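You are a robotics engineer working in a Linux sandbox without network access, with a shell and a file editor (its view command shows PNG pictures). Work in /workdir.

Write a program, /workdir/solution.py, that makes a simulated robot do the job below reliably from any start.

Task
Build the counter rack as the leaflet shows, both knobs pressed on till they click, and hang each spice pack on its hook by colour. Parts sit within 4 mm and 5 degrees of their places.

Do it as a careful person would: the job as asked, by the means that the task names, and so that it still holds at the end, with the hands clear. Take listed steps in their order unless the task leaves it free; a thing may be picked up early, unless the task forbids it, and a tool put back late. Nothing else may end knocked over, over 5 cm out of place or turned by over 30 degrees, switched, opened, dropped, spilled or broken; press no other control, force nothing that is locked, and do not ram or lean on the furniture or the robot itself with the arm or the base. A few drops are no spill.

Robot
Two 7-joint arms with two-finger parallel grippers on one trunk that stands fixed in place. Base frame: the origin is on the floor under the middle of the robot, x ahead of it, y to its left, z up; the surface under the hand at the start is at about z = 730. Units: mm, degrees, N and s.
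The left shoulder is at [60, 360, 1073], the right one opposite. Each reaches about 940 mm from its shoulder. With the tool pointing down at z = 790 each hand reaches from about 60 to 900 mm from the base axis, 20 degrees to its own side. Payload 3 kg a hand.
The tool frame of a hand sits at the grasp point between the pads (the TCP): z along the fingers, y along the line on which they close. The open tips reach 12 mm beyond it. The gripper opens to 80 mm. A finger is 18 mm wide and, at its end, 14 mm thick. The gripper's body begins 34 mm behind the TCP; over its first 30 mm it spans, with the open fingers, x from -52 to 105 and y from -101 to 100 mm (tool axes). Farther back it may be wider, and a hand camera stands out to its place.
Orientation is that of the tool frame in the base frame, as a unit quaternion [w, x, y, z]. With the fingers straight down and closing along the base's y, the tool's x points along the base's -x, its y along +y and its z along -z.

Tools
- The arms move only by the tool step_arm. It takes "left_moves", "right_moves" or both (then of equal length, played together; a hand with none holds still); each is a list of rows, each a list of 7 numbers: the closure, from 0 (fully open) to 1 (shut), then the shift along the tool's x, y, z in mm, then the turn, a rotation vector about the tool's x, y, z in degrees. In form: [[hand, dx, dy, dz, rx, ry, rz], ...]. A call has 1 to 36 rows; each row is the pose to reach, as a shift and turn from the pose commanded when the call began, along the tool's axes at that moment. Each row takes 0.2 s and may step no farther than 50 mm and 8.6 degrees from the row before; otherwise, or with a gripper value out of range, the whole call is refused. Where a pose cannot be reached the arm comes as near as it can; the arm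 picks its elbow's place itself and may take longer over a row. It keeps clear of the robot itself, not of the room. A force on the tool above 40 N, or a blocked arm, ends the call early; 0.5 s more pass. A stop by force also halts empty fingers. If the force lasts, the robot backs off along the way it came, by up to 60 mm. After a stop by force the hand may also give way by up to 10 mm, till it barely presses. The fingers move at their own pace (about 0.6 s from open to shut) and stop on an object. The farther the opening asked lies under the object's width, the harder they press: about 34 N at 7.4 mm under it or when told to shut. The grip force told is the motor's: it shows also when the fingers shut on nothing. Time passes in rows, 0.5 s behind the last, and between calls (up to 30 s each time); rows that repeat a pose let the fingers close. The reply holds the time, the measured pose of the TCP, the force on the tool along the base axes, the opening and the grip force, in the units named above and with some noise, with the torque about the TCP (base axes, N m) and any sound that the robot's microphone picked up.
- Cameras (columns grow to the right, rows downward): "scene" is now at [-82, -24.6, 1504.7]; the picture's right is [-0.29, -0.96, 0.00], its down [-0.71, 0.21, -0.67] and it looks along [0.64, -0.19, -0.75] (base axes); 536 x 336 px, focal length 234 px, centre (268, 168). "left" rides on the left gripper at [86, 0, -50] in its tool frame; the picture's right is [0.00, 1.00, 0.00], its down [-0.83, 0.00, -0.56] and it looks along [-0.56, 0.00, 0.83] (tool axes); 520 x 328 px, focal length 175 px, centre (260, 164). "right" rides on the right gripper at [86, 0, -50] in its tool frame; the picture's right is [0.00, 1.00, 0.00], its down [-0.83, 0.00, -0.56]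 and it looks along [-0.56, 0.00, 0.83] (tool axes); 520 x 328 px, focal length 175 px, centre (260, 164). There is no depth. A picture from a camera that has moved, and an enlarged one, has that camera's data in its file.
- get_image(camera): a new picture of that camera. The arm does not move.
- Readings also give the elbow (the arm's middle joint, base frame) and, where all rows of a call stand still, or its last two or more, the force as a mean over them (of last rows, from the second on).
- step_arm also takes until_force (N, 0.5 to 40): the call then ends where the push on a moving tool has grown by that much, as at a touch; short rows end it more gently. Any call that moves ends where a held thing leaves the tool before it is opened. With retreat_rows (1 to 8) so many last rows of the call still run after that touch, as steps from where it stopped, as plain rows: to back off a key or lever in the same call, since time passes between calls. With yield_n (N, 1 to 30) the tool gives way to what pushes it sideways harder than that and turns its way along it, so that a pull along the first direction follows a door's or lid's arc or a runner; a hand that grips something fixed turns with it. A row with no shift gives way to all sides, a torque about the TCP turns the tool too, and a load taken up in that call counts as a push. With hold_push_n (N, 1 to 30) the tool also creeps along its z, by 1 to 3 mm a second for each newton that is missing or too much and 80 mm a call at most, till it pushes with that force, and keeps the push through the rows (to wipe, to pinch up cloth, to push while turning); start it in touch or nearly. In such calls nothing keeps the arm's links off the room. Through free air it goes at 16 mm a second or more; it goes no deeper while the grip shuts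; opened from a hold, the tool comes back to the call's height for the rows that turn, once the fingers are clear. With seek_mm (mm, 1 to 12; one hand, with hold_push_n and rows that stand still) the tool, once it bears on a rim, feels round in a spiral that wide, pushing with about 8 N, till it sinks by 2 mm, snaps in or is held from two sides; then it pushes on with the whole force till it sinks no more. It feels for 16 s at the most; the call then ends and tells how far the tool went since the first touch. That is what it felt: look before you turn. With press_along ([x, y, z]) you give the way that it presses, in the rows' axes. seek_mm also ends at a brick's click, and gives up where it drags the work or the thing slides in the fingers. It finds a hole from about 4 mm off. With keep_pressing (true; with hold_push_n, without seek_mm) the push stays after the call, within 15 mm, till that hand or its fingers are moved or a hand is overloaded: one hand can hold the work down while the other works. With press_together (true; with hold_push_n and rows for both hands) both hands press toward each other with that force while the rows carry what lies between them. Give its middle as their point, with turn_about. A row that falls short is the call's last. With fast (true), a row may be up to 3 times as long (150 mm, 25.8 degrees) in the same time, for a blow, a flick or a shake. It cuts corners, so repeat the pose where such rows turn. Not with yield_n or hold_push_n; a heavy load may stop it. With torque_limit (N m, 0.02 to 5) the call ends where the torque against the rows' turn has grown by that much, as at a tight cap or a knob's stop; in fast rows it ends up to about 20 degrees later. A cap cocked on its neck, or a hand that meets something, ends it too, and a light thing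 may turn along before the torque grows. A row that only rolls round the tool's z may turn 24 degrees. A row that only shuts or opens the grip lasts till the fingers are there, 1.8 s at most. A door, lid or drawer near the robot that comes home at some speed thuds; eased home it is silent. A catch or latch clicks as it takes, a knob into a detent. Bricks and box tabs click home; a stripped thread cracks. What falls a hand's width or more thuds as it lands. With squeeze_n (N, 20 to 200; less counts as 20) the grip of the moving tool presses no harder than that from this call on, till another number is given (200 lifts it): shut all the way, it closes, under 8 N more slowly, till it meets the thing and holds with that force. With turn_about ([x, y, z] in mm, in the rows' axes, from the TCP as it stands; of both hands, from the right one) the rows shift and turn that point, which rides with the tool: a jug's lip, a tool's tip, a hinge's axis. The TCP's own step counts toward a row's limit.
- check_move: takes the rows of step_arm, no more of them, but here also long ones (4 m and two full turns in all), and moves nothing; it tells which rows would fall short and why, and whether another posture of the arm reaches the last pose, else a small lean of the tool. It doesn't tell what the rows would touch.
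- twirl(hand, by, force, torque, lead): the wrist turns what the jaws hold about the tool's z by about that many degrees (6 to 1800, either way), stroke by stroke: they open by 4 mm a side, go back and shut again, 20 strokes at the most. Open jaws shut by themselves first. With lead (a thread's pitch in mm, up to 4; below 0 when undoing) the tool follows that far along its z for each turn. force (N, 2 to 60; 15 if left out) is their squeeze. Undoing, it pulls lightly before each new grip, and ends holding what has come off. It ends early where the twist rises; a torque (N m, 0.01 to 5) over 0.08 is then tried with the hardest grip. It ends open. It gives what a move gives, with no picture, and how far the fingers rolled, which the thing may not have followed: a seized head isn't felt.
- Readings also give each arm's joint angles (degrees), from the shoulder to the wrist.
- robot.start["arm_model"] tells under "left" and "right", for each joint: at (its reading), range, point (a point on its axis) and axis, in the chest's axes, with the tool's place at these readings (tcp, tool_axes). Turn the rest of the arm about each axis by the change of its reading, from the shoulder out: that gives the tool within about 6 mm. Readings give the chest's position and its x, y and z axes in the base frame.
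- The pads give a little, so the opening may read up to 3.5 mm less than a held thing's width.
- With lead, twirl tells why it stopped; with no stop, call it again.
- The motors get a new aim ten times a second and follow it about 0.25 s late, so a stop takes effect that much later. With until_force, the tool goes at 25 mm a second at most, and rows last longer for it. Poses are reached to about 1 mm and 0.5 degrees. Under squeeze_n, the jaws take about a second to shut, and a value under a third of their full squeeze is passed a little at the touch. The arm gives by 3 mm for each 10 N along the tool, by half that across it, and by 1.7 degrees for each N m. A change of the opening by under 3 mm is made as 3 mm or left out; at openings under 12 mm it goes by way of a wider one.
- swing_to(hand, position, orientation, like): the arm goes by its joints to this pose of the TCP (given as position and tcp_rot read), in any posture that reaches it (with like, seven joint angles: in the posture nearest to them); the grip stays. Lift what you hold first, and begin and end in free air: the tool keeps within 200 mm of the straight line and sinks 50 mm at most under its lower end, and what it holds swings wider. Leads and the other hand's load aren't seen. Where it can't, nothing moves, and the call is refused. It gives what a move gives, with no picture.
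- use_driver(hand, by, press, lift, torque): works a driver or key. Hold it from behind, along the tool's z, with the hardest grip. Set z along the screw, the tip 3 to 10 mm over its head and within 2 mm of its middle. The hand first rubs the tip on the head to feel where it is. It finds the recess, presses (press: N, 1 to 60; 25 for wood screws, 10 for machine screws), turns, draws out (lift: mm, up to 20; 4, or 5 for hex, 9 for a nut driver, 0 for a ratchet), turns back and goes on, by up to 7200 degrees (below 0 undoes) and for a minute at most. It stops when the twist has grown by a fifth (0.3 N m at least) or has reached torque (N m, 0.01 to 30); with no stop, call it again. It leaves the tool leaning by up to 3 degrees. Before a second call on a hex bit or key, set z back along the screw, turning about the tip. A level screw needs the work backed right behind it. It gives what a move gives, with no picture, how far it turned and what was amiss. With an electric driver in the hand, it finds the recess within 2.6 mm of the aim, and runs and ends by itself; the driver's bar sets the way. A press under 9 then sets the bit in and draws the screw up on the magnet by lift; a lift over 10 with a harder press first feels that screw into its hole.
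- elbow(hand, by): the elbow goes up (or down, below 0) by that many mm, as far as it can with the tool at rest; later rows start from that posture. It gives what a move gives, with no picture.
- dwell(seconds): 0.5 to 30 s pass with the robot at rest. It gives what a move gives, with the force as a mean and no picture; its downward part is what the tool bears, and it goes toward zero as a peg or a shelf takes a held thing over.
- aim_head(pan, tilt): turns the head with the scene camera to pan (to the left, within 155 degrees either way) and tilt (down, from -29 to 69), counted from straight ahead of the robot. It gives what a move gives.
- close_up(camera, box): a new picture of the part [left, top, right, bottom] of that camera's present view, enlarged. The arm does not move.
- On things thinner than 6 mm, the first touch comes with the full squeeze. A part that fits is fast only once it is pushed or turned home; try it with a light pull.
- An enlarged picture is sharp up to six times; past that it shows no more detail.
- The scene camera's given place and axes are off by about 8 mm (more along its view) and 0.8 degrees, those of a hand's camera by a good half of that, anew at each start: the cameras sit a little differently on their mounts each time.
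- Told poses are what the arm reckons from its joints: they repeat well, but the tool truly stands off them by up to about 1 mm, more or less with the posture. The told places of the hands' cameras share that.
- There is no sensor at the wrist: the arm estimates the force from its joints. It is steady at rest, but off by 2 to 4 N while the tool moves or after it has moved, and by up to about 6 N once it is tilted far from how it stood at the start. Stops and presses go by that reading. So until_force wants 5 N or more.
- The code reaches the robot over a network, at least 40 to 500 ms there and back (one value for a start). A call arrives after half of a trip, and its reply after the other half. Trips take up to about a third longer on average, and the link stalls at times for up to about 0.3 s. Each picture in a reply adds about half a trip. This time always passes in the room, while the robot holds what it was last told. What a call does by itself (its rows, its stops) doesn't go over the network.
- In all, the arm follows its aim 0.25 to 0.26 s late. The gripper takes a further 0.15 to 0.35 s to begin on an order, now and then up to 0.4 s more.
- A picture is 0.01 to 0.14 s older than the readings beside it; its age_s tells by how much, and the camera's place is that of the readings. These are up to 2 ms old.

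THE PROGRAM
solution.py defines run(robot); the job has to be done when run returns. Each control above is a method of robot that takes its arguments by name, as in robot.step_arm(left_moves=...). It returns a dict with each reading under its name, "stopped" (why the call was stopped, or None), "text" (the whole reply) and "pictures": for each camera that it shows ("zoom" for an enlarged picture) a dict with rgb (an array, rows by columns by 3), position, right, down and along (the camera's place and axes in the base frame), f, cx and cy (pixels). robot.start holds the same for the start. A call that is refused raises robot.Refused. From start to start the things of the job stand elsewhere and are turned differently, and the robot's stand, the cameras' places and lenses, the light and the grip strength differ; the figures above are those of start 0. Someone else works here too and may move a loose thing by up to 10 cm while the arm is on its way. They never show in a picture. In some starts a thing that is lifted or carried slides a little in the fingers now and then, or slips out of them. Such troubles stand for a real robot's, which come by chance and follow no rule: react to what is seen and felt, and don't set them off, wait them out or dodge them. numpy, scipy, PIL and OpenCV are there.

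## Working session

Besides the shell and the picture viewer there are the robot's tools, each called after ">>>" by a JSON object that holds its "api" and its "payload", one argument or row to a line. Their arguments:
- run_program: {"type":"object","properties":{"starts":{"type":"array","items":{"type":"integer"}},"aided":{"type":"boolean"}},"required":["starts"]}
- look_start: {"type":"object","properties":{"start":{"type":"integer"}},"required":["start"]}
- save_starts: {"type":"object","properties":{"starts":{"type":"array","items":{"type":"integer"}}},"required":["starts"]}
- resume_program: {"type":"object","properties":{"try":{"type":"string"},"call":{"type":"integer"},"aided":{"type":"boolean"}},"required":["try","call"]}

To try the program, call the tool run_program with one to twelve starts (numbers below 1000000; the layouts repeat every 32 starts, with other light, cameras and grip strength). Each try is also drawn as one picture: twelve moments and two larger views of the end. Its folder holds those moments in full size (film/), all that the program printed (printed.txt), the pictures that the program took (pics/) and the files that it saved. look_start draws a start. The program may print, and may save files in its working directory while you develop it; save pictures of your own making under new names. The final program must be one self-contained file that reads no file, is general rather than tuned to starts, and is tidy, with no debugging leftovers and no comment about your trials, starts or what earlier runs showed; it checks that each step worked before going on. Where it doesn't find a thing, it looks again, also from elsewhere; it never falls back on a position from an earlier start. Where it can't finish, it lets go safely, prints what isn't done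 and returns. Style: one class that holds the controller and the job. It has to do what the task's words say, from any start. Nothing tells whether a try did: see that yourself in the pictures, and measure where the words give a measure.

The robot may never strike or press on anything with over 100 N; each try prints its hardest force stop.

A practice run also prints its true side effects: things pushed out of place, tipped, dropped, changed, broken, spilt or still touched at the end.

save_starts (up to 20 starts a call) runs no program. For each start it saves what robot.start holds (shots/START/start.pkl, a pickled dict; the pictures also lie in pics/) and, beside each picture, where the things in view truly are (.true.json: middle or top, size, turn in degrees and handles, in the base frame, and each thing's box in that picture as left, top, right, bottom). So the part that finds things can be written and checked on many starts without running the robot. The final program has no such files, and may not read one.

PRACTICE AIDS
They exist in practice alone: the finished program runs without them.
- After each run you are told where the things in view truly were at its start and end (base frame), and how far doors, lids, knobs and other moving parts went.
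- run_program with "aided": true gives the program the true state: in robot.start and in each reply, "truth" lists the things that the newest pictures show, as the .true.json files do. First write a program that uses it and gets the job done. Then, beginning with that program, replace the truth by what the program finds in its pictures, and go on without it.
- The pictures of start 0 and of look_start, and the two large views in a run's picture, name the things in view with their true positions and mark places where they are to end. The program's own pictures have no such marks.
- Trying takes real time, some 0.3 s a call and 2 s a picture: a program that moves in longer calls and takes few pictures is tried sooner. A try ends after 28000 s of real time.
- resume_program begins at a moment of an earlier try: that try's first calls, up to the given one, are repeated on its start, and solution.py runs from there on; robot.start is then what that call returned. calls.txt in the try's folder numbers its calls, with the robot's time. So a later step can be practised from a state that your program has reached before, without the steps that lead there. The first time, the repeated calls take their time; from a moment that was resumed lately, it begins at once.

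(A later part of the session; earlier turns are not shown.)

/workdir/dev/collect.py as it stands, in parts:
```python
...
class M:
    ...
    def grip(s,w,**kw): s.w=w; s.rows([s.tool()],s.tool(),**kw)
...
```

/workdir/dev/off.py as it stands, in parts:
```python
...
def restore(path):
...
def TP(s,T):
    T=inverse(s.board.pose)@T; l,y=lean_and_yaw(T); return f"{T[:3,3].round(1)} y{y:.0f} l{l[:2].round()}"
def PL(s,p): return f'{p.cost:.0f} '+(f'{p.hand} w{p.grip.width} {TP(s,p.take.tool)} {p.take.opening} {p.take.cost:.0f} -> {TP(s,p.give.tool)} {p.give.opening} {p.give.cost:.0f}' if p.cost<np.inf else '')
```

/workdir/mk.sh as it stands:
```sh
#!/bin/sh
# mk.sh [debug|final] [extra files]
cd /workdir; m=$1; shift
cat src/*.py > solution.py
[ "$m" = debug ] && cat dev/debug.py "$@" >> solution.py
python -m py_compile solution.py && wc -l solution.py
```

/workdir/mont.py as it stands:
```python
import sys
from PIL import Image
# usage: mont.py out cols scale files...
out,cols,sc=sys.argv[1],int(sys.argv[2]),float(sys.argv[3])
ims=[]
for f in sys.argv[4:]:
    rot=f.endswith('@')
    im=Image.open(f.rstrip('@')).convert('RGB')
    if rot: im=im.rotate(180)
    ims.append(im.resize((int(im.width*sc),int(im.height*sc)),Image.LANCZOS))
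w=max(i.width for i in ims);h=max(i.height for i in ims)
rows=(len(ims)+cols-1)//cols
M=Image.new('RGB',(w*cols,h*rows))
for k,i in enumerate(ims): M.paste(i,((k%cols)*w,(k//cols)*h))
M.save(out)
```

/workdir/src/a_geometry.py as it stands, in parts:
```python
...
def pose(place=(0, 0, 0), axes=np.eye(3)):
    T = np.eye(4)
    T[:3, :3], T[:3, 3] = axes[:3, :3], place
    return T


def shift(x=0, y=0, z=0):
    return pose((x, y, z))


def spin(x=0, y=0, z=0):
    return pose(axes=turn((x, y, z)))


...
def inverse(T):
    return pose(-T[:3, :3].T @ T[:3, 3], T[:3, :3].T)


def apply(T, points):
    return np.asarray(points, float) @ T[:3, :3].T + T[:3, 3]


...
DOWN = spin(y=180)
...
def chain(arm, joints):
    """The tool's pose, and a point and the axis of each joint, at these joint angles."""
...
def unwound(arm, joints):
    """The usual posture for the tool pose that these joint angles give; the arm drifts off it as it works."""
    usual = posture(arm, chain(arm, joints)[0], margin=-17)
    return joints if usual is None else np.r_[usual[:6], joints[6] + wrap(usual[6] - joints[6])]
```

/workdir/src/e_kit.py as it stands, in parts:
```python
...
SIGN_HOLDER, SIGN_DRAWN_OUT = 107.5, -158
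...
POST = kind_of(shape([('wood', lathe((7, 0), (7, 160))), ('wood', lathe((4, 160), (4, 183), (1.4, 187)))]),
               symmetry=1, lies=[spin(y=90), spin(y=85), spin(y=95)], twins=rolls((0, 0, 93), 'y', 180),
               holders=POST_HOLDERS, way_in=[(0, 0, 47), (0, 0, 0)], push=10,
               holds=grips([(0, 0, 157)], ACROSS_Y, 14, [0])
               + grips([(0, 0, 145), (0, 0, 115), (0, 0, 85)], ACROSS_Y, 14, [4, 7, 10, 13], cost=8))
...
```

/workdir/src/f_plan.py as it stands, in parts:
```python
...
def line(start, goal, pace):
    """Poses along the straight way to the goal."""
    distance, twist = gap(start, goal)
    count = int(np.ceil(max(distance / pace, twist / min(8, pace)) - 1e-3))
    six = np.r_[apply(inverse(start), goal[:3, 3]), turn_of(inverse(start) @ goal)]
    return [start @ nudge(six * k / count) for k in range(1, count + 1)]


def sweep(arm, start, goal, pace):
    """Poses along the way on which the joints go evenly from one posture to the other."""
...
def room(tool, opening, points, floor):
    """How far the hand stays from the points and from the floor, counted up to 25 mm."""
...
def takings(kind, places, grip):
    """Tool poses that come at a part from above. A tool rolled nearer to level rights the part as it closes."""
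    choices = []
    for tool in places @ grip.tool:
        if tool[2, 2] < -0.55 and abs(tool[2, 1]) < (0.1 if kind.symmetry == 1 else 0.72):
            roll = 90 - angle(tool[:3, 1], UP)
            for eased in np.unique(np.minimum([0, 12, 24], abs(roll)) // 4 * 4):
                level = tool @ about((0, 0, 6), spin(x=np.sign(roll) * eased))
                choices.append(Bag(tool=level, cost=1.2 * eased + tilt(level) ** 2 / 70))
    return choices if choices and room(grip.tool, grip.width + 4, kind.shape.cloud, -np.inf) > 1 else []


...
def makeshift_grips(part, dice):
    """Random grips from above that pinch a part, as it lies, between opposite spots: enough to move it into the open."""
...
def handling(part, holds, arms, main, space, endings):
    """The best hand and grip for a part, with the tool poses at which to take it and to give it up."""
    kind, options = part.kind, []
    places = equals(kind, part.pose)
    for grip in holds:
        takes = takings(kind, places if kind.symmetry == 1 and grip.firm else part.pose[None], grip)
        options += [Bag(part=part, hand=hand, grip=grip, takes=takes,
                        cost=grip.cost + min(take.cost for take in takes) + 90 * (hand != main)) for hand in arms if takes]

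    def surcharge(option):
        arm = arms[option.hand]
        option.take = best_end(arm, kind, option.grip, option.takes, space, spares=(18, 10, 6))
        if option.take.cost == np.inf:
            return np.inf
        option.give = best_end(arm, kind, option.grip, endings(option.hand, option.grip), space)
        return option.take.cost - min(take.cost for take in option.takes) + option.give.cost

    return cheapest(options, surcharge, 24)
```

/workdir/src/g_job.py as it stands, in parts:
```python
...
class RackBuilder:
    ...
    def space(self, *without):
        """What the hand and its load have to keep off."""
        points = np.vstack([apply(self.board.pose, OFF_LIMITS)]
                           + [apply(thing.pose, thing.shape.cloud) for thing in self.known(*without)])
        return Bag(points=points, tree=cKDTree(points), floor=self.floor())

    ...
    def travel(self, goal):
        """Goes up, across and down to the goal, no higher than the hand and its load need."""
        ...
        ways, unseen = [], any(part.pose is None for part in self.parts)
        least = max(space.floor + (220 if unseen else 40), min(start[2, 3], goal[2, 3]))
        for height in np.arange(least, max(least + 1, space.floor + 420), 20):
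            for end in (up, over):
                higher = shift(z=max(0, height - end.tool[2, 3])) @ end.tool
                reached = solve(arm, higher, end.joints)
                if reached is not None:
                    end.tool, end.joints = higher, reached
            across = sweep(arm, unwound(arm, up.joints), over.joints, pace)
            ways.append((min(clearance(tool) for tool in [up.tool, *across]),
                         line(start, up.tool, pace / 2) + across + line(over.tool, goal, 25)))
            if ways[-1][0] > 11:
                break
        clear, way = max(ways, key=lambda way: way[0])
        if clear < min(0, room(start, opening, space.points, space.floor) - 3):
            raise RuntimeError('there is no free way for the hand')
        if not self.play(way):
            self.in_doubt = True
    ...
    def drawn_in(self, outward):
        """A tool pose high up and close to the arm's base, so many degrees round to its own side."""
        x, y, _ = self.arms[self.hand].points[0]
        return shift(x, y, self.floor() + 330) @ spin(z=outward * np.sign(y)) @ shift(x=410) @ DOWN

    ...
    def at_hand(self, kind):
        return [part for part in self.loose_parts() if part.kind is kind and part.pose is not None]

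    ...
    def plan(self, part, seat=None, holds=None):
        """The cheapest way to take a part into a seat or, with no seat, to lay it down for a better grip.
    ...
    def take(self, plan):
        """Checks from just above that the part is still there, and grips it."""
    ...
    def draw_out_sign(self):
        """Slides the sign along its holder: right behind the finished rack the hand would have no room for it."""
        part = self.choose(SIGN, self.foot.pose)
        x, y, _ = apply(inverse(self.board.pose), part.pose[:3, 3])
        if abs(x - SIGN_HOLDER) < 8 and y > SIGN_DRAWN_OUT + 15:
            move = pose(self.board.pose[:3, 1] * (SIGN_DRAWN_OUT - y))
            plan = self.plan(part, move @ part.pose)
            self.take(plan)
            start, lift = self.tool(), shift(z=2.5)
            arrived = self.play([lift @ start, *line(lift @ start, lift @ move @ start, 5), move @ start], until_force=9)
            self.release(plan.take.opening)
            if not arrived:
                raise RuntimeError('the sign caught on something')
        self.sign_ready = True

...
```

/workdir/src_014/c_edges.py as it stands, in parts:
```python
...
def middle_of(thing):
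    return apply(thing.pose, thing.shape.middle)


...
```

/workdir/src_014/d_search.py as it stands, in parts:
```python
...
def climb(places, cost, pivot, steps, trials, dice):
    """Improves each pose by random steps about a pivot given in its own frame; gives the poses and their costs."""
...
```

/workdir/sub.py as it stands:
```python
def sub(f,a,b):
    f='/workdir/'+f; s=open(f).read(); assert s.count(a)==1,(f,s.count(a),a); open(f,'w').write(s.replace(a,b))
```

```bash
cd /workdir && python - <<'E'
from sub import sub
sub('src/f_plan.py', "abs(tool[2, 1]) < (0.1 if kind.symmetry == 1 else 0.72)", "abs(tool[2, 1]) < (0.1 if len(places) > 1 else 0.72)")
sub('src/g_job.py', """            across = sweep(arm, unwound(arm, up.joints), over.joints, pace)
""", """            top = max(up.tool[2, 3], over.tool[2, 3])
            across = [shift(z=min(0, top - tool[2, 3])) @ tool
                      for tool in sweep(arm, unwound(arm, up.joints), over.joints, pace)]
""")
sub('src/g_job.py', """        x, y, _ = apply(inverse(self.board.pose), part.pose[:3, 3])
        if abs(x - SIGN_HOLDER) < 8 and y > SIGN_DRAWN_OUT + 15:
""", """        x, y, z = apply(inverse(self.board.pose), middle_of(part))
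        if abs(x - SIGN_HOLDER) < 8 and y > SIGN_DRAWN_OUT + 15 and z > 20:
            part.pose = self.board.pose @ shift(SIGN_HOLDER, y)
""")
E
cd dev; ls ../runs/027_start14/state_* | head -5 | tr '\n' ' '; cat > t28.py <<'E'
from off import *
s=restore('../runs/027_start17/state_286.pkl'); s.hand='right'; arm=s.arms['right']
def at(p,y,l): return s.board.pose@pose(p)@spin(l[0],l[1],0)@spin(z=y)@DOWN
for j,goal in (([41,40,0,61,-2,99,-6],s.drawn_in(55)),([-7,31,-3,82,0,59,-167],at([-399,-297,334],22,[7,-19]))):
    T=chain(arm,np.array(j,float))[0]; s.tool=lambda:T; s.joints=lambda:np.array(j,float)
    def play(w): print(len(w),[int(t[2,3]-740) for t in w]); raise RuntimeError('played')
    s.play=play
    try: s.travel(goal)
    except RuntimeError as e: print(e)
s=restore(sorted(glob.glob('../runs/027_start14/state_13*.pkl'))[-1]); p=s.at_hand(POST)[0]
for k in range(4):
    t=time.time(); g=makeshift_grips(p,s.dice); print(len(g),PL(s,s.plan(p,holds=g)),round(time.time()-t))
E
python t28.py
```

```text
../runs/027_start14/state_108.pkl ../runs/027_start14/state_121.pkl ../runs/027_start14/state_129.pkl ../runs/027_start14/state_137.pkl ../runs/027_start14/state_145.pkl 26 [311, 317, 323, 329, 329, 329, 329, 329, 329, 329, 329, 329, 329, 329, 329, 329, 329, 329, 329, 329, 329, 329, 329, 329, 329, 329]
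played
21 [314, 327, 333, 333, 333, 333, 333, 333, 333, 333, 333, 333, 333, 333, 333, 333, 333, 333, 333, 333, 333]
played
47 inf  1
42 inf  1
42 inf  1
54 inf  1
```

```bash
cd /workdir/dev; export PYTHONWARNINGS=ignore; cat > t29.py <<'E'
from off import *
s=restore(sorted(glob.glob('../runs/027_start14/state_13*.pkl'))[-1]); p=s.at_hand(POST)[0]; sp=s.space(p)
g=sum([makeshift_grips(p,s.dice) for k in range(40)],[]); r=[room(p.pose@x.tool,x.width+6,sp.points,sp.floor) for x in g]
for k in np.argsort(r)[::-1][:6]: print(round(r[k],1),TP(s,p.pose@g[k].tool))
E
python t29.py; cd ..; python mont.py /tmp/a.png 1 1 runs/027_start14/d017_locate.jpg
```

```text
-0.1 [  77.5 -110.8   20.6] y-119 l[ -3. -16.]
-0.4 [ 82.4 -95.8  22.7] y66 l[ -1. -16.]
-0.7 [  77.5 -112.5   23.8] y-113 l[ 14. -13.]
-0.9 [  80.7 -101.7   18.7] y67 l[-13. -14.]
-1.2 [  78.6 -111.    18.3] y59 l[  2. -18.]
-1.4 [  76.7 -115.1   19.7] y-112 l[  8. -11.]
```

View /tmp/a.png

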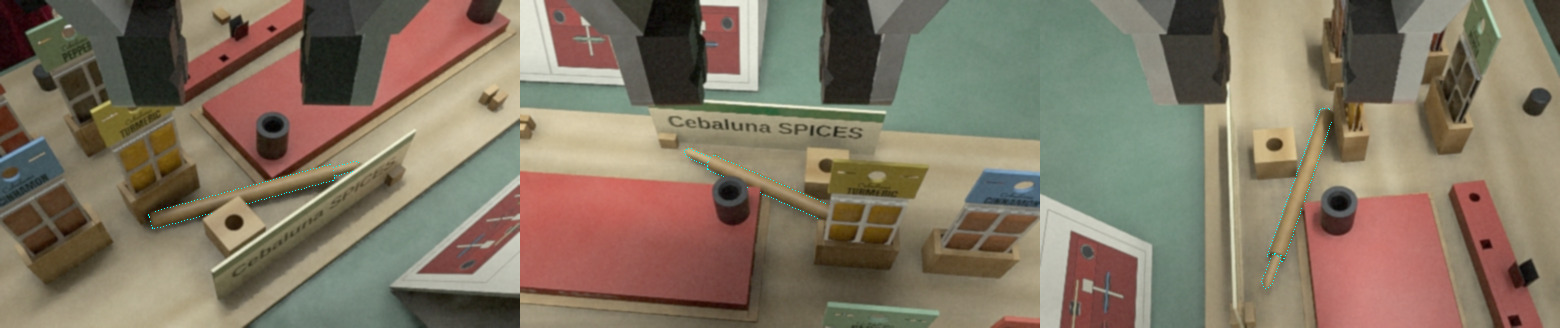

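```bash
cd /workdir && ./mk.sh final && awk 'length>120{print FILENAME": "FNR": "length": "$0}' src/*.py; python -m pyflakes solution.py 2>&1 | head; python - <<'E'
import re,ast
s=open('/workdir/solution.py').read(); t=ast.parse(s)
names=[n.name for n in ast.walk(t) if isinstance(n,ast.FunctionDef)]+[x.id for n in t.body if isinstance(n,ast.Assign) for tg in n.targets for x in ast.walk(tg) if isinstance(x,ast.Name)]
print([n for n in names if len(re.findall(r'\b'+n+r'\b',s))<2])
E
```

```text
1800 solution.py
src/d_search.py: 263: 121:         places, costs = climb(places[np.argsort(costs)[:count]], cost, np.eye(4), doubt * reach / 12, 400 // count, dice)
src/e_kit.py: 91: 121: PACKS = [kind_of(shape([(colour, block(2.4, 56, 91, 125)), ('film', np.r_[block(5.2, 52, 0, 91), block(10, 42, 5, 86)])],
src/f_plan.py: 180: 121:     """Gives the function that lists tool poses for laying a part down: upright, in the open, in the main arm's reach."""
src/f_plan.py: 203: 123:     """The best leans and heights of the tool for setting a part down: the more upright and the less dropped the better."""
src/f_plan.py: 218: 121:     """Random grips from above that pinch a part, as it lies, between opposite spots: enough to move it into the open."""
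src/f_plan.py: 241: 123:                         cost=grip.cost + min(take.cost for take in takes) + 90 * (hand != main)) for hand in arms if takes]
src/g_job.py: 575: 121:             arrived = self.play([lift @ start, *line(lift @ start, lift @ move @ start, 5), move @ start], until_force=9)
python3.13: No module named pyflakes
['__init__']
```

```bash
cd /workdir && python - <<'E'
from sub import sub
sub('src/d_search.py', """        places, costs = climb(places[np.argsort(costs)[:count]], cost, np.eye(4), doubt * reach / 12, 400 // count, dice)
""", """        best = places[np.argsort(costs)[:count]]
        places, costs = climb(best, cost, np.eye(4), doubt * reach / 12, 400 // count, dice)
""")
sub('src/e_kit.py', "91, 125)), ('film'", "91, 125)),\n                        ('film'")
sub('src/f_plan.py', "Gives the function that lists tool poses for laying a part down: upright, in the open, in the main arm's reach.", "Gives the function that lists tool poses for laying a part down: upright, in the open and within easy reach.")
sub('src/f_plan.py', "The best leans and heights of the tool for setting a part down: the more upright and the less dropped the better.", "The best leans and heights of the tool for setting a part down: as upright and as gently as may be.")
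sub('src/f_plan.py', "Random grips from above that pinch a part, as it lies, between opposite spots: enough to move it into the open.", "Random grips that pinch a part, as it lies, between opposite spots: enough to move it into the open.")
sub('src/f_plan.py', """        options += [Bag(part=part, hand=hand, grip=grip, takes=takes,
                        cost=grip.cost + min(take.cost for take in takes) + 90 * (hand != main)) for hand in arms if takes]
""", """        if takes:
            cost = grip.cost + min(take.cost for take in takes)
            options += [Bag(part=part, hand=hand, grip=grip, takes=takes, cost=cost + 90 * (hand != main))
                        for hand in arms]
""")
sub('src/g_job.py', """            arrived = self.play([lift @ start, *line(lift @ start, lift @ move @ start, 5), move @ start], until_force=9)
""", """            way = [lift @ start, *line(lift @ start, lift @ move @ start, 5), move @ start]
            arrived = self.play(way, until_force=9)
""")
E
./mk.sh debug
```

```text
1962 solution.py
```

>>> {"api": "run_program", "payload": {
  "starts": [65,66,68,72,73,76,78,81]
}}

```text
start 65: the program ran to its end; ended at 828 s after 473 calls; force stops 0; side effects: none; picture: runs/028_start65/film.png
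truly, at the start (base frame, mm): rack post middle [670.0, -65.0, 833.0], turned -90.0 degrees; rack post middle [670.0, -495.0, 833.0], turned -90.0 degrees; hook rail middle [473.0, -260.0, 761.0], turned -95.0 degrees; display hook middle [565.0, -75.0, 745.0], turned -14.0 degrees; pepper pack middle [510.0, -520.0, 802.0], turned -90.0 degrees; display hook middle [497.0, -25.0, 745.0], turned 24.0 degrees; turmeric pack middle [600.0, -520.0, 802.0], turned -90.0 degrees; display hook middle [581.0, 0.0, 756.0], turned -90.0 degrees; chilli pack middle [510.0, -608.0, 802.0], turned -90.0 degrees; display hook middle [434.0, 61.0, 745.0], turned 163.0 degrees; cinnamon pack middle [600.0, -608.0, 802.0], turned -90.0 degrees; card sign middle [705.0, -280.0, 767.0], turned -90.0 degrees; post knob middle [397.0, -173.0, 750.0], turned 152.0 degrees; post knob middle [409.0, -476.0, 750.0], turned -84.0 degrees; counter rack work board middle [555.0, -280.0, 753.0], turned -90.0 degrees; rack foot middle [598.0, -280.0, 763.0], turned -90.0 degrees
truly, at the end (base frame, mm): rack post middle [625.0, -140.0, 837.0], turned 56.0 degrees; rack post middle [625.0, -420.0, 837.0], turned 13.0 degrees; hook rail middle [624.0, -280.0, 921.0], turned -90.0 degrees; display hook middle [594.0, -248.0, 918.0], turned -90.0 degrees; pepper pack middle [589.0, -183.0, 871.0], turned -90.0 degrees; display hook middle [594.0, -312.0, 918.0], turned -90.0 degrees; turmeric pack middle [589.0, -248.0, 870.0], turned -90.0 degrees; display hook middle [594.0, -184.0, 918.0], turned -90.0 degrees; chilli pack middle [589.0, -313.0, 870.0], turned -90.0 degrees; display hook middle [594.0, -376.0, 918.0], turned -90.0 degrees; cinnamon pack middle [592.0, -376.0, 871.0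], turned -91.0 degrees; card sign middle [631.0, -280.0, 948.0], turned -90.0 degrees; post knob middle [624.0, -140.0, 930.0], turned -175.0 degrees; post knob middle [624.0, -420.0, 930.0], turned -3.0 degrees
truly, parts that move: kitchen scale tare button slides from 0 (shut) to 2 (open) mm: -0 at the start, -0 to -0 on the way, -0 at the end
The rack is built and the packs hang on it.
1679s cpu 96 short

start 66: the program ran to its end; ended at 1262 s after 707 calls; force stops 0; side effects: rack post a on the floor; rack knob a on the floor; rack post b on the floor; rack rail on the floor; rack hook on the floor; rack hook on the floor; picture: runs/028_start66/film.png
truly, at the start (base frame, mm): rack post middle [670.0, -115.0, 833.0], turned -90.0 degrees; rack post middle [670.0, -545.0, 833.0], turned -90.0 degrees; hook rail middle [473.0, -369.0, 760.0], turned -95.0 degrees; display hook middle [581.0, -105.0, 756.0], turned -90.0 degrees; pepper pack middle [510.0, -570.0, 802.0], turned -90.0 degrees; display hook middle [496.0, -50.0, 756.0], turned -90.0 degrees; turmeric pack middle [600.0, -570.0, 802.0], turned -90.0 degrees; display hook middle [555.0, 4.0, 745.0], turned 178.0 degrees; chilli pack middle [510.0, -658.0, 802.0], turned -90.0 degrees; display hook middle [464.0, 50.0, 745.0], turned -155.0 degrees; cinnamon pack middle [600.0, -658.0, 802.0], turned -90.0 degrees; card sign middle [705.0, -330.0, 767.0], turned -90.0 degrees; post knob middle [455.0, -144.0, 750.0], turned -22.0 degrees; post knob middle [385.0, -615.0, 750.0], turned -43.0 degrees; kitchen scale tare button middle [714.0, 295.0, 779.0], slid to -0.0 (shut 0.0, open 2.0)
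truly, at the end (base frame, mm): rack post middle [297.0, -136.0, 18.0], turned 167.0 degrees; hook rail middle [391.0, -265.0, 15.0], turned -17.0 degrees; display hook middle [292.0, -101.0, 14.0], turned -15.0 degrees; pepper pack middle [432.0, -138.0, 745.0], turned 31.0 degrees; display hook middle [318.0, -164.0, 8.0], turned -166.0 degrees; turmeric pack middle [356.0, 30.0, 735.0], turned -101.0 degrees; display hook middle [614.0, -204.0, 8.0], turned 97.0 degrees; chilli pack middle [252.0, 131.0, 5.0], turned 24.0 degrees; display hook middle [257.0, -101.0, 8.0], turned 104.0 degrees; cinnamon pack middle [458.0, 148.0, 5.0], turned -113.0 degrees; card sign middle [366.0, -286.0, 18.0], turned -17.0 degrees; post knob middle [-209.0, -397.0, 10.0], turned 134.0 degrees; counter rack work board middle [561.0, -349.0, 753.0], turned -92.0 degrees; rack foot middle [603.0, -349.0, 763.0], turned -92.0 degrees; counter rack leaflet middle [848.0, -293.0, 863.0], turned -90.0 degrees
truly, parts that move: kitchen scale tare button slides from 0 (shut) to 2 (open) mm: -0 at the start, -0 to -0 on the way, -0 at the end
Traceback (most recent call last):
  File "solution.py", line 1960, in run
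    try: s.build()
         ~~~~~~~^^
  File "solution.py", line 1789, in build
    step()
    ~~~~^^
  File "solution.py", line 1837, in <lambda>
    old = getattr(RackBuilder, name); setattr(RackBuilder, name, lambda self, *a, **k: f(old, self, *a, **k))
                                                                                       ~^^^^^^^^^^^^^^^^^^^^
  File "solution.py", line 1939, in _step
    if len(_S.events) > MAXEV: raise KeyError('too many events')
                               ^^^^^^^^^^^^^^^^^^^^^^^^^^^^^^^^^
KeyError: 'too many events'

2507s cpu 143 miss sign; sign: sign does not sit right; review: green pack does not sit right; review: yellow pack does not sit right; review: hook 2 does not sit right; review: red pack does not sit right; review: hook 1 does not sit right; review: hook 3 does not sit right; review: blue pack does not sit right; review: hook 4 does not sit right; hook 1: part is no longer where it was seen; hook 1: part is no longer where it was seen; laid hook r; short

start 68: the program ran to its end; ended at 801 s after 512 calls; force stops 0; side effects: none; picture: runs/028_start68/film.png
truly, at the start (base frame, mm): rack post middle [670.0, -65.0, 833.0], turned -90.0 degrees; rack post middle [670.0, -495.0, 833.0], turned -90.0 degrees; hook rail middle [476.0, -213.0, 761.0], turned -104.0 degrees; display hook middle [581.0, -55.0, 756.0], turned -90.0 degrees; pepper pack middle [510.0, -520.0, 802.0], turned -90.0 degrees; display hook middle [600.0, 37.0, 745.0], turned 102.0 degrees; turmeric pack middle [600.0, -520.0, 802.0], turned -90.0 degrees; display hook middle [581.0, 0.0, 756.0], turned -90.0 degrees; chilli pack middle [510.0, -608.0, 802.0], turned -90.0 degrees; display hook middle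 [592.0, 133.0, 745.0], turned 106.0 degrees; cinnamon pack middle [600.0, -608.0, 802.0], turned -90.0 degrees; card sign middle [705.0, -280.0, 767.0], turned -90.0 degrees; post knob middle [397.0, -51.0, 750.0], turned -156.0 degrees; post knob middle [440.0, -502.0, 750.0], turned -34.0 degrees; kitchen scale tare button middle [714.0, 345.0, 779.0], slid to -0.0 (shut 0.0, open 2.0); kitchen scale middle [800.0, 400.0, 769.0], turned -90.0 degrees
truly, at the end (base frame, mm): rack post middle [624.0, -140.0, 837.0], turned -27.0 degrees; rack post middle [625.0, -420.0, 837.0], turned 9.0 degrees; hook rail middle [624.0, -280.0, 921.0], turned -90.0 degrees; display hook middle [594.0, -184.0, 918.0], turned -90.0 degrees; pepper pack middle [590.0, -184.0, 871.0], turned -90.0 degrees; display hook middle [594.0, -312.0, 918.0], turned -90.0 degrees; turmeric pack middle [591.0, -248.0, 871.0], turned -89.0 degrees; display hook middle [594.0, -248.0, 918.0], turned -90.0 degrees; chilli pack middle [591.0, -313.0, 871.0], turned -91.0 degrees; display hook middle [594.0, -376.0, 918.0], turned -90.0 degrees; cinnamon pack middle [591.0, -375.0, 871.0], turned -90.0 degrees; card sign middle [631.0, -280.0, 948.0], turned -90.0 degrees; post knob middle [624.0, -140.0, 930.0], turned -110.0 degrees; post knob middle [625.0, -420.0, 930.0], turned 54.0 degrees
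truly, parts that move: kitchen scale tare button slides from 0 (shut) to 2 (open) mm: -0 at the start, -0 to -0 on the way, -0 at the end
The rack is built and the packs hang on it.
1687s cpu 99 hook 4: part slipped out of fingers

start 72: the program ran to its end; ended at 937 s after 586 calls; force stops 1, the hardest at 40 N; side effects: none; picture: runs/028_start72/film.png
truly, at the start (base frame, mm): rack post middle [670.0, -115.0, 833.0], turned -90.0 degrees; rack post middle [670.0, -545.0, 833.0], turned -90.0 degrees; hook rail middle [438.0, -261.0, 765.0], turned -83.0 degrees; display hook middle [567.0, -79.0, 748.0], turned -124.0 degrees; pepper pack middle [510.0, -570.0, 802.0], turned -90.0 degrees; display hook middle [435.0, -22.0, 745.0], turned -12.0 degrees; turmeric pack middle [600.0, -570.0, 802.0], turned -90.0 degrees; display hook middle [540.0, -18.0, 745.0], turned -91.0 degrees; chilli pack middle [510.0, -658.0, 802.0], turned -90.0 degrees; display hook middle [492.0, 80.0, 745.0], turned 162.0 degrees; cinnamon pack middle [600.0, -658.0, 802.0], turned -90.0 degrees; card sign middle [705.0, -330.0, 767.0], turned -90.0 degrees; post knob middle [379.0, -66.0, 750.0], turned 171.0 degrees; post knob middle [397.0, -564.0, 750.0], turned -84.0 degrees; counter rack work board middle [555.0, -330.0, 753.0], turned -90.0 degrees; rack foot middle [598.0, -330.0, 763.0], turned -90.0 degrees
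truly, at the end (base frame, mm): rack post middle [624.0, -190.0, 838.0], turned -34.0 degrees; rack post middle [625.0, -470.0, 838.0], turned 13.0 degrees; hook rail middle [623.0, -330.0, 921.0], turned -90.0 degrees; display hook middle [593.0, -426.0, 918.0], turned -90.0 degrees; pepper pack middle [583.0, -235.0, 870.0], turned -90.0 degrees; display hook middle [593.0, -299.0, 918.0], turned -90.0 degrees; turmeric pack middle [584.0, -298.0, 870.0], turned -90.0 degrees; display hook middle [593.0, -235.0, 918.0], turned -90.0 degrees; chilli pack middle [585.0, -362.0, 870.0], turned -89.0 degrees; display hook middle [593.0, -362.0, 918.0], turned -90.0 degrees; cinnamon pack middle [584.0, -426.0, 870.0], turned -91.0 degrees; card sign middle [630.0, -330.0, 948.0], turned -90.0 degrees; post knob middle [623.0, -190.0, 930.0], turned -150.0 degrees; post knob middle [623.0, -470.0, 930.0], turned -5.0 degrees
truly, parts that move: kitchen scale tare button slides from 0 (shut) to 2 (open) mm: -0 at the start, -0 to -0 on the way, -0 at the end
The rack is built and the packs hang on it.
1982s cpu 135 short; laid hook r; hook 4: part is no longer where it was seen; sign: sign does not sit right

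start 73: the program ran to its end; ended at 997 s after 594 calls; force stops 0; side effects: none; picture: runs/028_start73/film.png
truly, at the start (base frame, mm): rack post middle [620.0, -65.0, 833.0], turned -90.0 degrees; rack post middle [620.0, -495.0, 833.0], turned -90.0 degrees; hook rail middle [396.0, -280.0, 765.0], turned -90.0 degrees; display hook middle [502.0, -79.0, 745.0], turned -61.0 degrees; pepper pack middle [460.0, -520.0, 802.0], turned -90.0 degrees; display hook middle [368.0, 73.0, 745.0], turned -70.0 degrees; turmeric pack middle [550.0, -520.0, 802.0], turned -90.0 degrees; display hook middle [603.0, 110.0, 745.0], turned 155.0 degrees; chilli pack middle [460.0, -608.0, 802.0], turned -90.0 degrees; display hook middle [476.0, 105.0, 745.0], turned -38.0 degrees; cinnamon pack middle [550.0, -608.0, 802.0], turned -90.0 degrees; card sign middle [655.0, -280.0, 767.0], turned -90.0 degrees; post knob middle [343.0, -36.0, 750.0], turned 140.0 degrees; post knob middle [377.0, -463.0, 750.0], turned -78.0 degrees; counter rack work board middle [505.0, -280.0, 753.0], turned -90.0 degrees; rack foot middle [548.0, -280.0, 763.0], turned -90.0 degrees
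truly, at the end (base frame, mm): rack post middle [575.0, -140.0, 837.0], turned 89.0 degrees; rack post middle [575.0, -420.0, 837.0], turned 47.0 degrees; hook rail middle [575.0, -280.0, 921.0], turned -90.0 degrees; display hook middle [544.0, -185.0, 918.0], turned -90.0 degrees; pepper pack middle [539.0, -184.0, 871.0], turned -89.0 degrees; display hook middle [545.0, -313.0, 918.0], turned -90.0 degrees; turmeric pack middle [542.0, -248.0, 871.0], turned -90.0 degrees; display hook middle [544.0, -248.0, 918.0], turned -90.0 degrees; chilli pack middle [541.0, -313.0, 871.0], turned -90.0 degrees; display hook middle [545.0, -376.0, 918.0], turned -90.0 degrees; cinnamon pack middle [542.0, -376.0, 871.0], turned -90.0 degrees; card sign middle [581.0, -280.0, 948.0], turned -90.0 degrees; post knob middle [574.0, -140.0, 930.0], turned 166.0 degrees; post knob middle [575.0, -420.0, 930.0], turned 7.0 degrees
truly, parts that move: kitchen scale tare button slides from 0 (shut) to 2 (open) mm: -0 at the start, -0 to -0 on the way, -0 at the end
The rack is built and the packs hang on it.
2043s cpu 149 rail: part slipped out of fingers; yellow pack: part slipped out of fingers; laid turmeric r; yellow pack: part slipped out of fingers; laid turmeric r; yellow pack: part slipped out of fingers; laid turmeric r; laid turmeric r; sign: hand cannot get at part

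start 76: the program ran to its end; ended at 886 s after 468 calls; force stops 0; side effects: none; picture: runs/028_start76/film.png
truly, at the start (base frame, mm): rack post middle [770.0, -165.0, 833.0], turned -90.0 degrees; rack post middle [770.0, -595.0, 833.0], turned -90.0 degrees; hook rail middle [518.0, -383.0, 763.0], turned 101.0 degrees; display hook middle [681.0, -155.0, 756.0], turned -90.0 degrees; pepper pack middle [610.0, -620.0, 802.0], turned -90.0 degrees; display hook middle [609.0, -153.0, 745.0], turned -11.0 degrees; turmeric pack middle [700.0, -620.0, 802.0], turned -90.0 degrees; display hook middle [690.0, -93.0, 745.0], turned 3.0 degrees; chilli pack middle [610.0, -708.0, 802.0], turned -90.0 degrees; display hook middle [574.0, -11.0, 745.0], turned 149.0 degrees; cinnamon pack middle [700.0, -708.0, 802.0], turned -90.0 degrees; card sign middle [805.0, -380.0, 767.0], turned -90.0 degrees; post knob middle [502.0, -165.0, 750.0], turned 64.0 degrees; post knob middle [479.0, -647.0, 750.0], turned -69.0 degrees; counter rack work board middle [655.0, -380.0, 753.0], turned -90.0 degrees; rack foot middle [697.0, -380.0, 763.0], turned -90.0 degrees
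truly, at the end (base frame, mm): rack post middle [725.0, -240.0, 837.0], turned -27.0 degrees; rack post middle [725.0, -520.0, 837.0], turned -30.0 degrees; hook rail middle [725.0, -380.0, 921.0], turned -90.0 degrees; display hook middle [695.0, -284.0, 918.0], turned -90.0 degrees; pepper pack middle [692.0, -284.0, 871.0], turned -91.0 degrees; display hook middle [695.0, -348.0, 918.0], turned -90.0 degrees; turmeric pack middle [692.0, -348.0, 871.0], turned -90.0 degrees; display hook middle [694.0, -412.0, 918.0], turned -90.0 degrees; chilli pack middle [692.0, -413.0, 871.0], turned -90.0 degrees; display hook middle [694.0, -476.0, 918.0], turned -90.0 degrees; cinnamon pack middle [691.0, -476.0, 871.0], turned -90.0 degrees; card sign middle [732.0, -381.0, 948.0], turned -90.0 degrees; post knob middle [724.0, -240.0, 930.0], turned 98.0 degrees; post knob middle [724.0, -520.0, 930.0], turned 25.0 degrees
truly, parts that move: kitchen scale tare button slides from 0 (shut) to 2 (open) mm: -0 at the start, -0 to -0 on the way, -0 at the end
The rack is built and the packs hang on it.
1835s cpu 96 miss post

start 78: the program ran to its end; ended at 1156 s after 567 calls; force stops 0; side effects: none; picture: runs/028_start78/film.png
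truly, at the start (base frame, mm): rack post middle [620.0, -65.0, 833.0], turned -90.0 degrees; rack post middle [620.0, -495.0, 833.0], turned -90.0 degrees; hook rail middle [448.0, -292.0, 757.0], turned 93.0 degrees; display hook middle [528.0, -67.0, 753.0], turned 122.0 degrees; pepper pack middle [460.0, -520.0, 802.0], turned -90.0 degrees; display hook middle [392.0, 49.0, 745.0], turned -53.0 degrees; turmeric pack middle [550.0, -520.0, 802.0], turned -90.0 degrees; display hook middle [506.0, 7.0, 745.0], turned -19.0 degrees; chilli pack middle [460.0, -608.0, 802.0], turned -90.0 degrees; cinnamon pack middle [550.0, -608.0, 802.0], turned -90.0 degrees; card sign middle [655.0, -280.0, 767.0], turned -90.0 degrees; post knob middle [362.0, -94.0, 750.0], turned 65.0 degrees; post knob middle [366.0, -536.0, 750.0], turned -80.0 degrees; counter rack work board middle [505.0, -280.0, 753.0], turned -90.0 degrees; rack foot middle [548.0, -280.0, 763.0], turned -90.0 degrees; counter rack leaflet middle [821.0, -211.0, 863.0], turned -89.0 degrees
truly, at the end (base frame, mm): rack post middle [575.0, -140.0, 837.0], turned 122.0 degrees; rack post middle [575.0, -420.0, 837.0], turned 12.0 degrees; hook rail middle [576.0, -280.0, 921.0], turned -90.0 degrees; display hook middle [546.0, -377.0, 920.0], turned -90.0 degrees; pepper pack middle [483.0, -596.0, 767.0], turned -89.0 degrees; display hook middle [547.0, -248.0, 920.0], turned -90.0 degrees; turmeric pack middle [550.0, -520.0, 802.0], turned -90.0 degrees; display hook middle [546.0, -184.0, 920.0], turned -90.0 degrees; chilli pack middle [460.0, -608.0, 802.0], turned -90.0 degrees; display hook middle [546.0, -313.0, 920.0], turned -90.0 degrees; cinnamon pack middle [550.0, -608.0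, 802.0], turned -90.0 degrees; card sign middle [656.0, -438.0, 767.0], turned -90.0 degrees; post knob middle [575.0, -420.0, 930.0], turned 1.0 degrees
truly, parts that move: kitchen scale tare button slides from 0 (shut) to 2 (open) mm: -0 at the start, -0 to -0 on the way, -0 at the end
Traceback (most recent call last):
  File "solution.py", line 1960, in run
    try: s.build()
         ~~~~~~~^^
  File "solution.py", line 1789, in build
    step()
    ~~~~^^
  File "solution.py", line 1837, in <lambda>
    old = getattr(RackBuilder, name); setattr(RackBuilder, name, lambda self, *a, **k: f(old, self, *a, **k))
                                                                                       ~^^^^^^^^^^^^^^^^^^^^
  File "solution.py", line 1939, in _step
    if len(_S.events) > MAXEV: raise KeyError('too many events')
                               ^^^^^^^^^^^^^^^^^^^^^^^^^^^^^^^^^
KeyError: 'too many events'

2132s cpu 183 rail: part slipped out of fingers; hook 1: part slipped out of fingers; laid hook r; laid hook r; laid hook r; laid hook r; laid hook r; laid hook r; hook 4: part slipped out of fingers; laid hook r; laid hook r; green pack: part slipped out of fingers; laid pepper r; green pack: part slipped out of fingers

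start 81: the program ran to its end; ended at 935 s after 497 calls; force stops 0; side effects: none; picture: runs/028_start81/film.png
truly, at the start (base frame, mm): rack post middle [670.0, -115.0, 833.0], turned -90.0 degrees; rack post middle [670.0, -545.0, 833.0], turned -90.0 degrees; hook rail middle [431.0, -307.0, 764.0], turned 75.0 degrees; display hook middle [581.0, -105.0, 756.0], turned -90.0 degrees; pepper pack middle [510.0, -570.0, 802.0], turned -90.0 degrees; display hook middle [578.0, 67.0, 745.0], turned 137.0 degrees; turmeric pack middle [600.0, -570.0, 802.0], turned -90.0 degrees; display hook middle [601.0, -80.0, 748.0], turned 48.0 degrees; chilli pack middle [510.0, -658.0, 802.0], turned -90.0 degrees; display hook middle [483.0, 72.0, 745.0], turned -62.0 degrees; cinnamon pack middle [600.0, -658.0, 802.0], turned -90.0 degrees; card sign middle [705.0, -330.0, 767.0], turned -90.0 degrees; post knob middle [425.0, -115.0, 750.0], turned -40.0 degrees; post knob middle [384.0, -509.0, 750.0], turned -149.0 degrees; counter rack work board middle [555.0, -330.0, 753.0], turned -90.0 degrees; rack foot middle [598.0, -330.0, 763.0], turned -90.0 degrees
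truly, at the end (base frame, mm): rack post middle [625.0, -190.0, 837.0], turned -82.0 degrees; rack post middle [625.0, -470.0, 837.0], turned 10.0 degrees; hook rail middle [624.0, -331.0, 921.0], turned -90.0 degrees; display hook middle [594.0, -235.0, 918.0], turned -90.0 degrees; pepper pack middle [590.0, -234.0, 871.0], turned -90.0 degrees; display hook middle [594.0, -299.0, 918.0], turned -90.0 degrees; turmeric pack middle [590.0, -298.0, 871.0], turned -90.0 degrees; display hook middle [594.0, -427.0, 918.0], turned -90.0 degrees; chilli pack middle [590.0, -362.0, 871.0], turned -91.0 degrees; cinnamon pack middle [591.0, -428.0, 871.0], turned -90.0 degrees; card sign middle [632.0, -330.0, 948.0], turned -90.0 degrees; post knob middle [624.0, -190.0, 930.0], turned 7.0 degrees; post knob middle [624.0, -470.0, 930.0], turned -71.0 degrees
truly, parts that move: kitchen scale tare button slides from 0 (shut) to 2 (open) mm: -0 at the start, -0 to -0 on the way, -0 at the end
The rack is built and the packs hang on it.
1801s cpu 113 laid hook r
```

```bash
cd /workdir && sed -n '/===== sign/,$p' runs/028_start66/log.txt | grep -v "locate\|swing" | cut -c1-190 | head -48
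```

```text
1486 c423 ===== sign
1514 c430   search sign 0.66 [ 118.4 -158.3  0.3][ 1. -10.8  0. ]
1517 c430 plan seat 69 1.5s right w 2 [ 110.7 -243.5   48.4] y92 l[ 15. -10.] 20 29 -> [ 37.6 -85.4 228.8] y90 l[15. -0.] 12 16
1530 c433   measure d076 0.68 [] 2 free [-0.6  0.2  0.1  0.1 -2.2  0.2] base 
1539 c437   grip 2.7 [-2.7, -0.3, 1.8] [ -42.   48.   24.   99.    3.   33. -122.]
1560 c440   measure d077 0.89 [84, 89, 82] 2 hand [-1.5 -0.2  2.4  1.5 27.3  0.2] base [-4.6 -2.7 -6.1  0.5  0.  -0.3]
1573 c443   measure d078 0.81 [81, 74, 81] 2 hand [-0.5  0.4 -0.4  1.2  0.6 -0.6] base [-4.6 -3.   0.  -0.1  0.  -0.2]
1585 c446   measure d079 0.86 [81, 86, 64] 2 hand [ 3.  -0.4  0.9 -0.2  1.1  1.7] base [-1.8  1.   1.3  0.5 -0.2 -0.5]
1596 c449   measure d080 0.86 [75, 86, 64] 2 hand [-1.6 -0.1 -1.3 -0.3  0.   0.3] base [ 3.2 -0.2  0.2  0.7 -0.  -0.4]
1627 c454     step_arm  stopped in row 19 (right hand): the force on the tool changed by as mu  [-0.2, 0.9, 4.1] [ 39.1 -87.4 237. ] y92 l[44.  2.]
1627 c454   press False 10.0 from [ 1.8 -0.6 24. ] to [ 1.1 -0.3  7.2] [-0.2, 0.9, 4.1]
1638 c457   measure d081 0.86 [83, 86, 66] 2 hand [ 0.4  0.  -0.   0.1 -0.2 -0.1] base [ 0.6 -0.5 -1.3  0.  -0.   0.1]
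1676 c463   press True 11.0 from [ 2.4 -0.4 23.5] to [ 1.2 -1.3  0.3] [0.9, -0.1, 19.0]
1686 c467   measure d082 0.74 [] 2 free [-1.6  0.4  4.7  3.5 -2.7  0.3] base [-0.1 -1.5 -0.1  0.6 -0.1 -0.6]
1686 c467   offset sign 1.24 [-1.5  0.6  4.7  4.1 -3.3  0.1]
1708 c475   measure d083 0.82 [] 4 free [-4.   0.1  4.3  1.4  0.1  2. ] base [-0.9 -2.7  0.  -0.  -0.  -0.2]
1708 c475   offset sign 2.68 [-4.6  3.6  9.   5.5 -3.1  2. ]
1708 c475 TROUBLE RuntimeError('the sign does not sit right')
1712 c477 ===== review
1745 c486   measure d084 0.92 [] 4 free [-2.5  0.2 -0.4  0.  -2.2  2.5] base [-3.3  0.3  0.6  0.  -0.7 -0.2]
1745 c486   offset left knob 0.52 [-0.8 -0.6 -1.8 -1.8  1.5 -0.2]
1746 c486   measure d085 0.91 [] 4 free [-3.1  0.3  0.1 -1.4 -2.2  2.1] base [-2.8  0.2  1.  -0.1 -0.1 -0.2]
1746 c486   offset right knob 0.53 [ 0.1  0.  -1.5 -2.6  0.5 -0.4]
1746 c486   measure d086 0.38 [] 4 free [10.4 -6.7  1.7 -2.1  1.4 -0.5] base [-4.1  1.3  0.3 -0.7 -1.4 -2. ]
1746 c486   offset green pack inf [-1.3  0.3 -1.2 -0.5  1.   0.4]
1769 c493   measure d087 0.34 [] 4 free [-6.  -3.5  1.3  0.4  1.4 -3.5] base [-4.7  0.7 -0.4 -0.4 -3.3 -1. ]
1769 c493   offset green pack inf [-1.3  0.3 -1.2 -0.5  1.   0.4]
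1769 c493   lose pepper [ 5.8 75.7 69.1][178.8  1.  -0.5]
1769 c493 TROUBLE RuntimeError('the green pack does not sit right')
1773 c495 ===== review
1813 c506   measure d088 0.91 [] 4 free [-2.9  0.6 -0.6  2.  -1.4 -1. ] base [-3.4  0.3  0.6  0.1 -0.3 -0.2]
1813 c506   offset left knob 0.51 [-0.4 -0.4 -1.9 -1.6 -0.7  0.3]
1814 c506   measure d089 0.90 [] 4 free [-3.6  0.2  0.  -0.2  1.5  1.7] base [-4.4 -0.1  0.6 -0.4 -0.1 -0.2]
1814 c506   offset right knob 0.43 [ 0.2 -1.1 -1.3  1.2 -0.8  0.2]
1815 c506   measure d090 0.53 [] 4 free [ 0.2  0.  -1.6 -0.1  1.2 -3.3] base [-3.9  0.5  0.7  0.   0.1 -0.2]
1815 c506   offset hook 1 1.19 [ 3.9  0.5 -2.7  0.9  0.3 -3.4]
1815 c506   measure d091 0.32 [] 4 free [ 1.5  3.4 -2.9  3.5 -0.6 -2.6] base [-5.2  1.2 -0.2 -0.3 -1.3 -2.3]
1815 c506   offset yellow pack inf [ 1.  -0.1 -0.8  0.5 -1.1 -0.2]
1837 c513   measure d092 0.26 [] 4 free [ 0.9  3.8 -0.8  3.  -2.8  0.3] base [-5.1  1.2 -0.4 -0.4 -2.9 -1.2]
1837 c513   offset yellow pack inf [ 1.  -0.1 -0.8  0.5 -1.1 -0.2]
1837 c513   lose turmeric [ 4.6 11.1 69.6][-1.7 -1.1 0.5]
1837 c513 TROUBLE RuntimeError('the yellow pack does not sit right')
1841 c515 ===== review
1878 c525   measure d093 0.91 [] 4 free [-2.4  0.6 -0.4  0.8  0.4 -1.1] base [-2.8  0.3  0.4  0.1 -0.6 -0.4]
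1878 c525   offset left knob 0.45 [-0.4 -0.4 -1.7  0.5 -0.1  0.2]
1879 c525   measure d094 0.93 [] 4 free [-3.1  0.4  0.  -1.   0.3  2.5] base [-3.9 -0.3  0.6 -0.1 -0.6 -0.3]
1879 c525   offset right knob 0.46 [ 0.6 -1.1 -1.3 -0.1 -0.   0. ]
1879 c525   measure d095 0.66 [] 4 free [-3.8  1.5  0.7  1.  -0.7 -2.1] base [-3.1  0.6  0.4 -0.  -0.4 -0.4]
```

```bash
cd /workdir && sed -n '/===== sign/,$p' runs/028_start72/log.txt | grep -v "locate\|swing\|4 free" | cut -c1-190 | head -60; grep "offset.*pack" runs/028_start72/log.txt | head -4
```

```text
1579 c471 ===== sign
1609 c478   search sign 0.75 [ 123. -158.6  -0. ][ -0. -19.1  0.1]
1614 c478 plan seat 86 2.6s right w 2 [ 108.1 -243.6   46.4] y94 l[15. -7.] 20 45 -> [ 37.3 -85.9 228.8] y90 l[15. -0.] 12 16
1632 c482   measure d082 0.52 [] 2 free [-0.1 -1.7  0.  -0.4  1.2 -0.2] base 
1642 c487   grip 1.9 [0.9, 0.4, 1.5] [ -32.   47.   13.   94.    9.   41. -124.]
1659 c490   measure d083 0.84 [81, 84, 51] 2 hand [-1.1 -2.1  3.   2.4 10.4  0.8] base [-2.2 -0.6 -2.5 -0.2 -0.1 -0.4]
1678 c496   measure d084 0.86 [83, 86, 57] 2 hand [ 0.9  0.1  0.5 -0.7  0.3  0.2] base [-3.7  0.7 -0.5 -0.1 -0.2 -0.1]
1687 c500   measure d085 0.86 [86, 80, 57] 2 hand [-0.3 -0.3 -0.7 -0.4  0.1  0.3] base [-4.   0.8  0.4  0.  -0.   0.1]
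1714 c506   press True 10.0 from [ 2.3 -0.8 23.7] to [ 1.4  0.6 -2.7] [1.3, -0.3, 5.9]
1725 c510   measure d086 0.82 [] 2 free [-1.6  3.  -0.8  0.1 -1.3  0.6] base [-4.8  1.5 -0.5 -0.1 -0.2 -0.3]
1725 c510   offset sign 0.99 [-0.8  3.  -2.5  0.2 -1.7  0. ]
1746 c517   offset sign 1.11 [-1.5  3.5 -0.6 -0.  -5.5 -0.2]
1746 c517 TROUBLE RuntimeError('the sign does not sit right')
1749 c519 ===== review
1780 c528   offset left knob 0.46 [-0.5 -0.4 -0.7  2.3 -0.2  0.1]
1780 c528   offset right knob 0.53 [-0.3  1.3 -1.6  1.  -0.   0.3]
1780 c528   offset green pack 1.20 [-1.6  2.9 -9.3  0.3  1.1 -0.7]
1801 c536   offset green pack 1.02 [ 1.1  1.7 -2.8  0.9  5.  -0.6]
1801 c536   offset yellow pack 1.19 [ 4.2 -3.2 -4.9  0.9  1.9 -0.3]
1802 c536   offset red pack 0.82 [-1.7 -0.1 -3.7  0.3 -3.2  2.5]
1802 c536   offset blue pack 0.83 [-4.3  0.7 -2.9  0.3 -1.3 -1. ]
1802 c536 ===== sign
1817 c541   search sign 0.74 [ 33.  3.3 179.6][-0.2 -4.3 0. ]
1817 c541 plan seat 15 0.1s right w 2 [ 29.3   3.2 228.5] y90 l[ 0. -4.] 20 8 -> [ 37.3  -0.9 228.8] y90 l[ 0. -0.] 12 7
1825 c544   measure d096 0.85 [] 2 free [-0.1  0.4  0.1 -0.   0.4  0.1] base 
1836 c550   grip 1.9 [-0.5, 1.1, 0.0] [ -7.   9.  11. 124.  -3.  43. -85.]
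1844 c553   measure d097 0.91 [89, 87, 80] 2 hand [ 1.4 -0.  -0.6  1.9 -0.1 -0. ] base [-4.4  0.5  1.  -0.  -0.2 -0.1]
1853 c556   measure d098 0.85 [85, 85, 65] 2 hand [-0.5 -0.1  0.2  0.2  0.2  0. ] base [-4.6  1.1  1.1  0.1  0.1 -0.1]
1870 c558   press True 10.0 from [ 2.2  0.3 23.2] to [ 1.3 -0.1 -2. ] [1.9, 0.2, 7.5]
1881 c562   measure d099 0.91 [] 2 free [ 0.6 -0.1 -1.6  0.1 -1.6  0.1] base [-5.   1.2  0.1  0.  -0.4 -0. ]
1881 c562   offset sign 0.65 [-0.  -0.4 -2.6  0.2 -1.9  0.1]
1881 c562 ===== straighten
1917 c568 ===== review
1948 c577   offset left knob 0.47 [-0.8 -0.8 -1.5 -0.1  1.4 -0.3]
1948 c577   offset right knob 0.45 [-0.2  1.1 -1.4 -0.3  0.8  0.1]
1948 c577   offset green pack 1.10 [ 2.1  2.  -3.8  1.5  5.3  0.2]
1948 c577   offset yellow pack inf [ 1.9  0.5 -0.6  0.6 -0.8  0.5]
1970 c584   offset yellow pack 1.14 [-0.3 -1.7 -2.3 -1.8 -5.4  1. ]
1970 c584   offset red pack 0.73 [-3.3  1.3 -3.1  1.  -2.1  2. ]
1970 c584   offset blue pack 0.97 [-4.8  0.1 -4.7  0.3 -1.  -0.2]
1971 c584   offset sign 0.65 [-1.5  0.6 -1.  -0.  -3.3  0.1]
1300 c387   offset green pack 0.35 [-1.7  0.4 -1.4 -0.4  1.3 -0. ]
1386 c412   offset yellow pack 0.35 [ 1.9  0.5 -0.6  0.6 -0.8  0.5]
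1494 c446   offset red pack 0.53 [ 2.8 -0.5 -1.5  0.2 -1.   1. ]
1579 c471   offset blue pack 0.22 [ 0.7 -0.1 -1.7  0.2 -1.   0.3]
```

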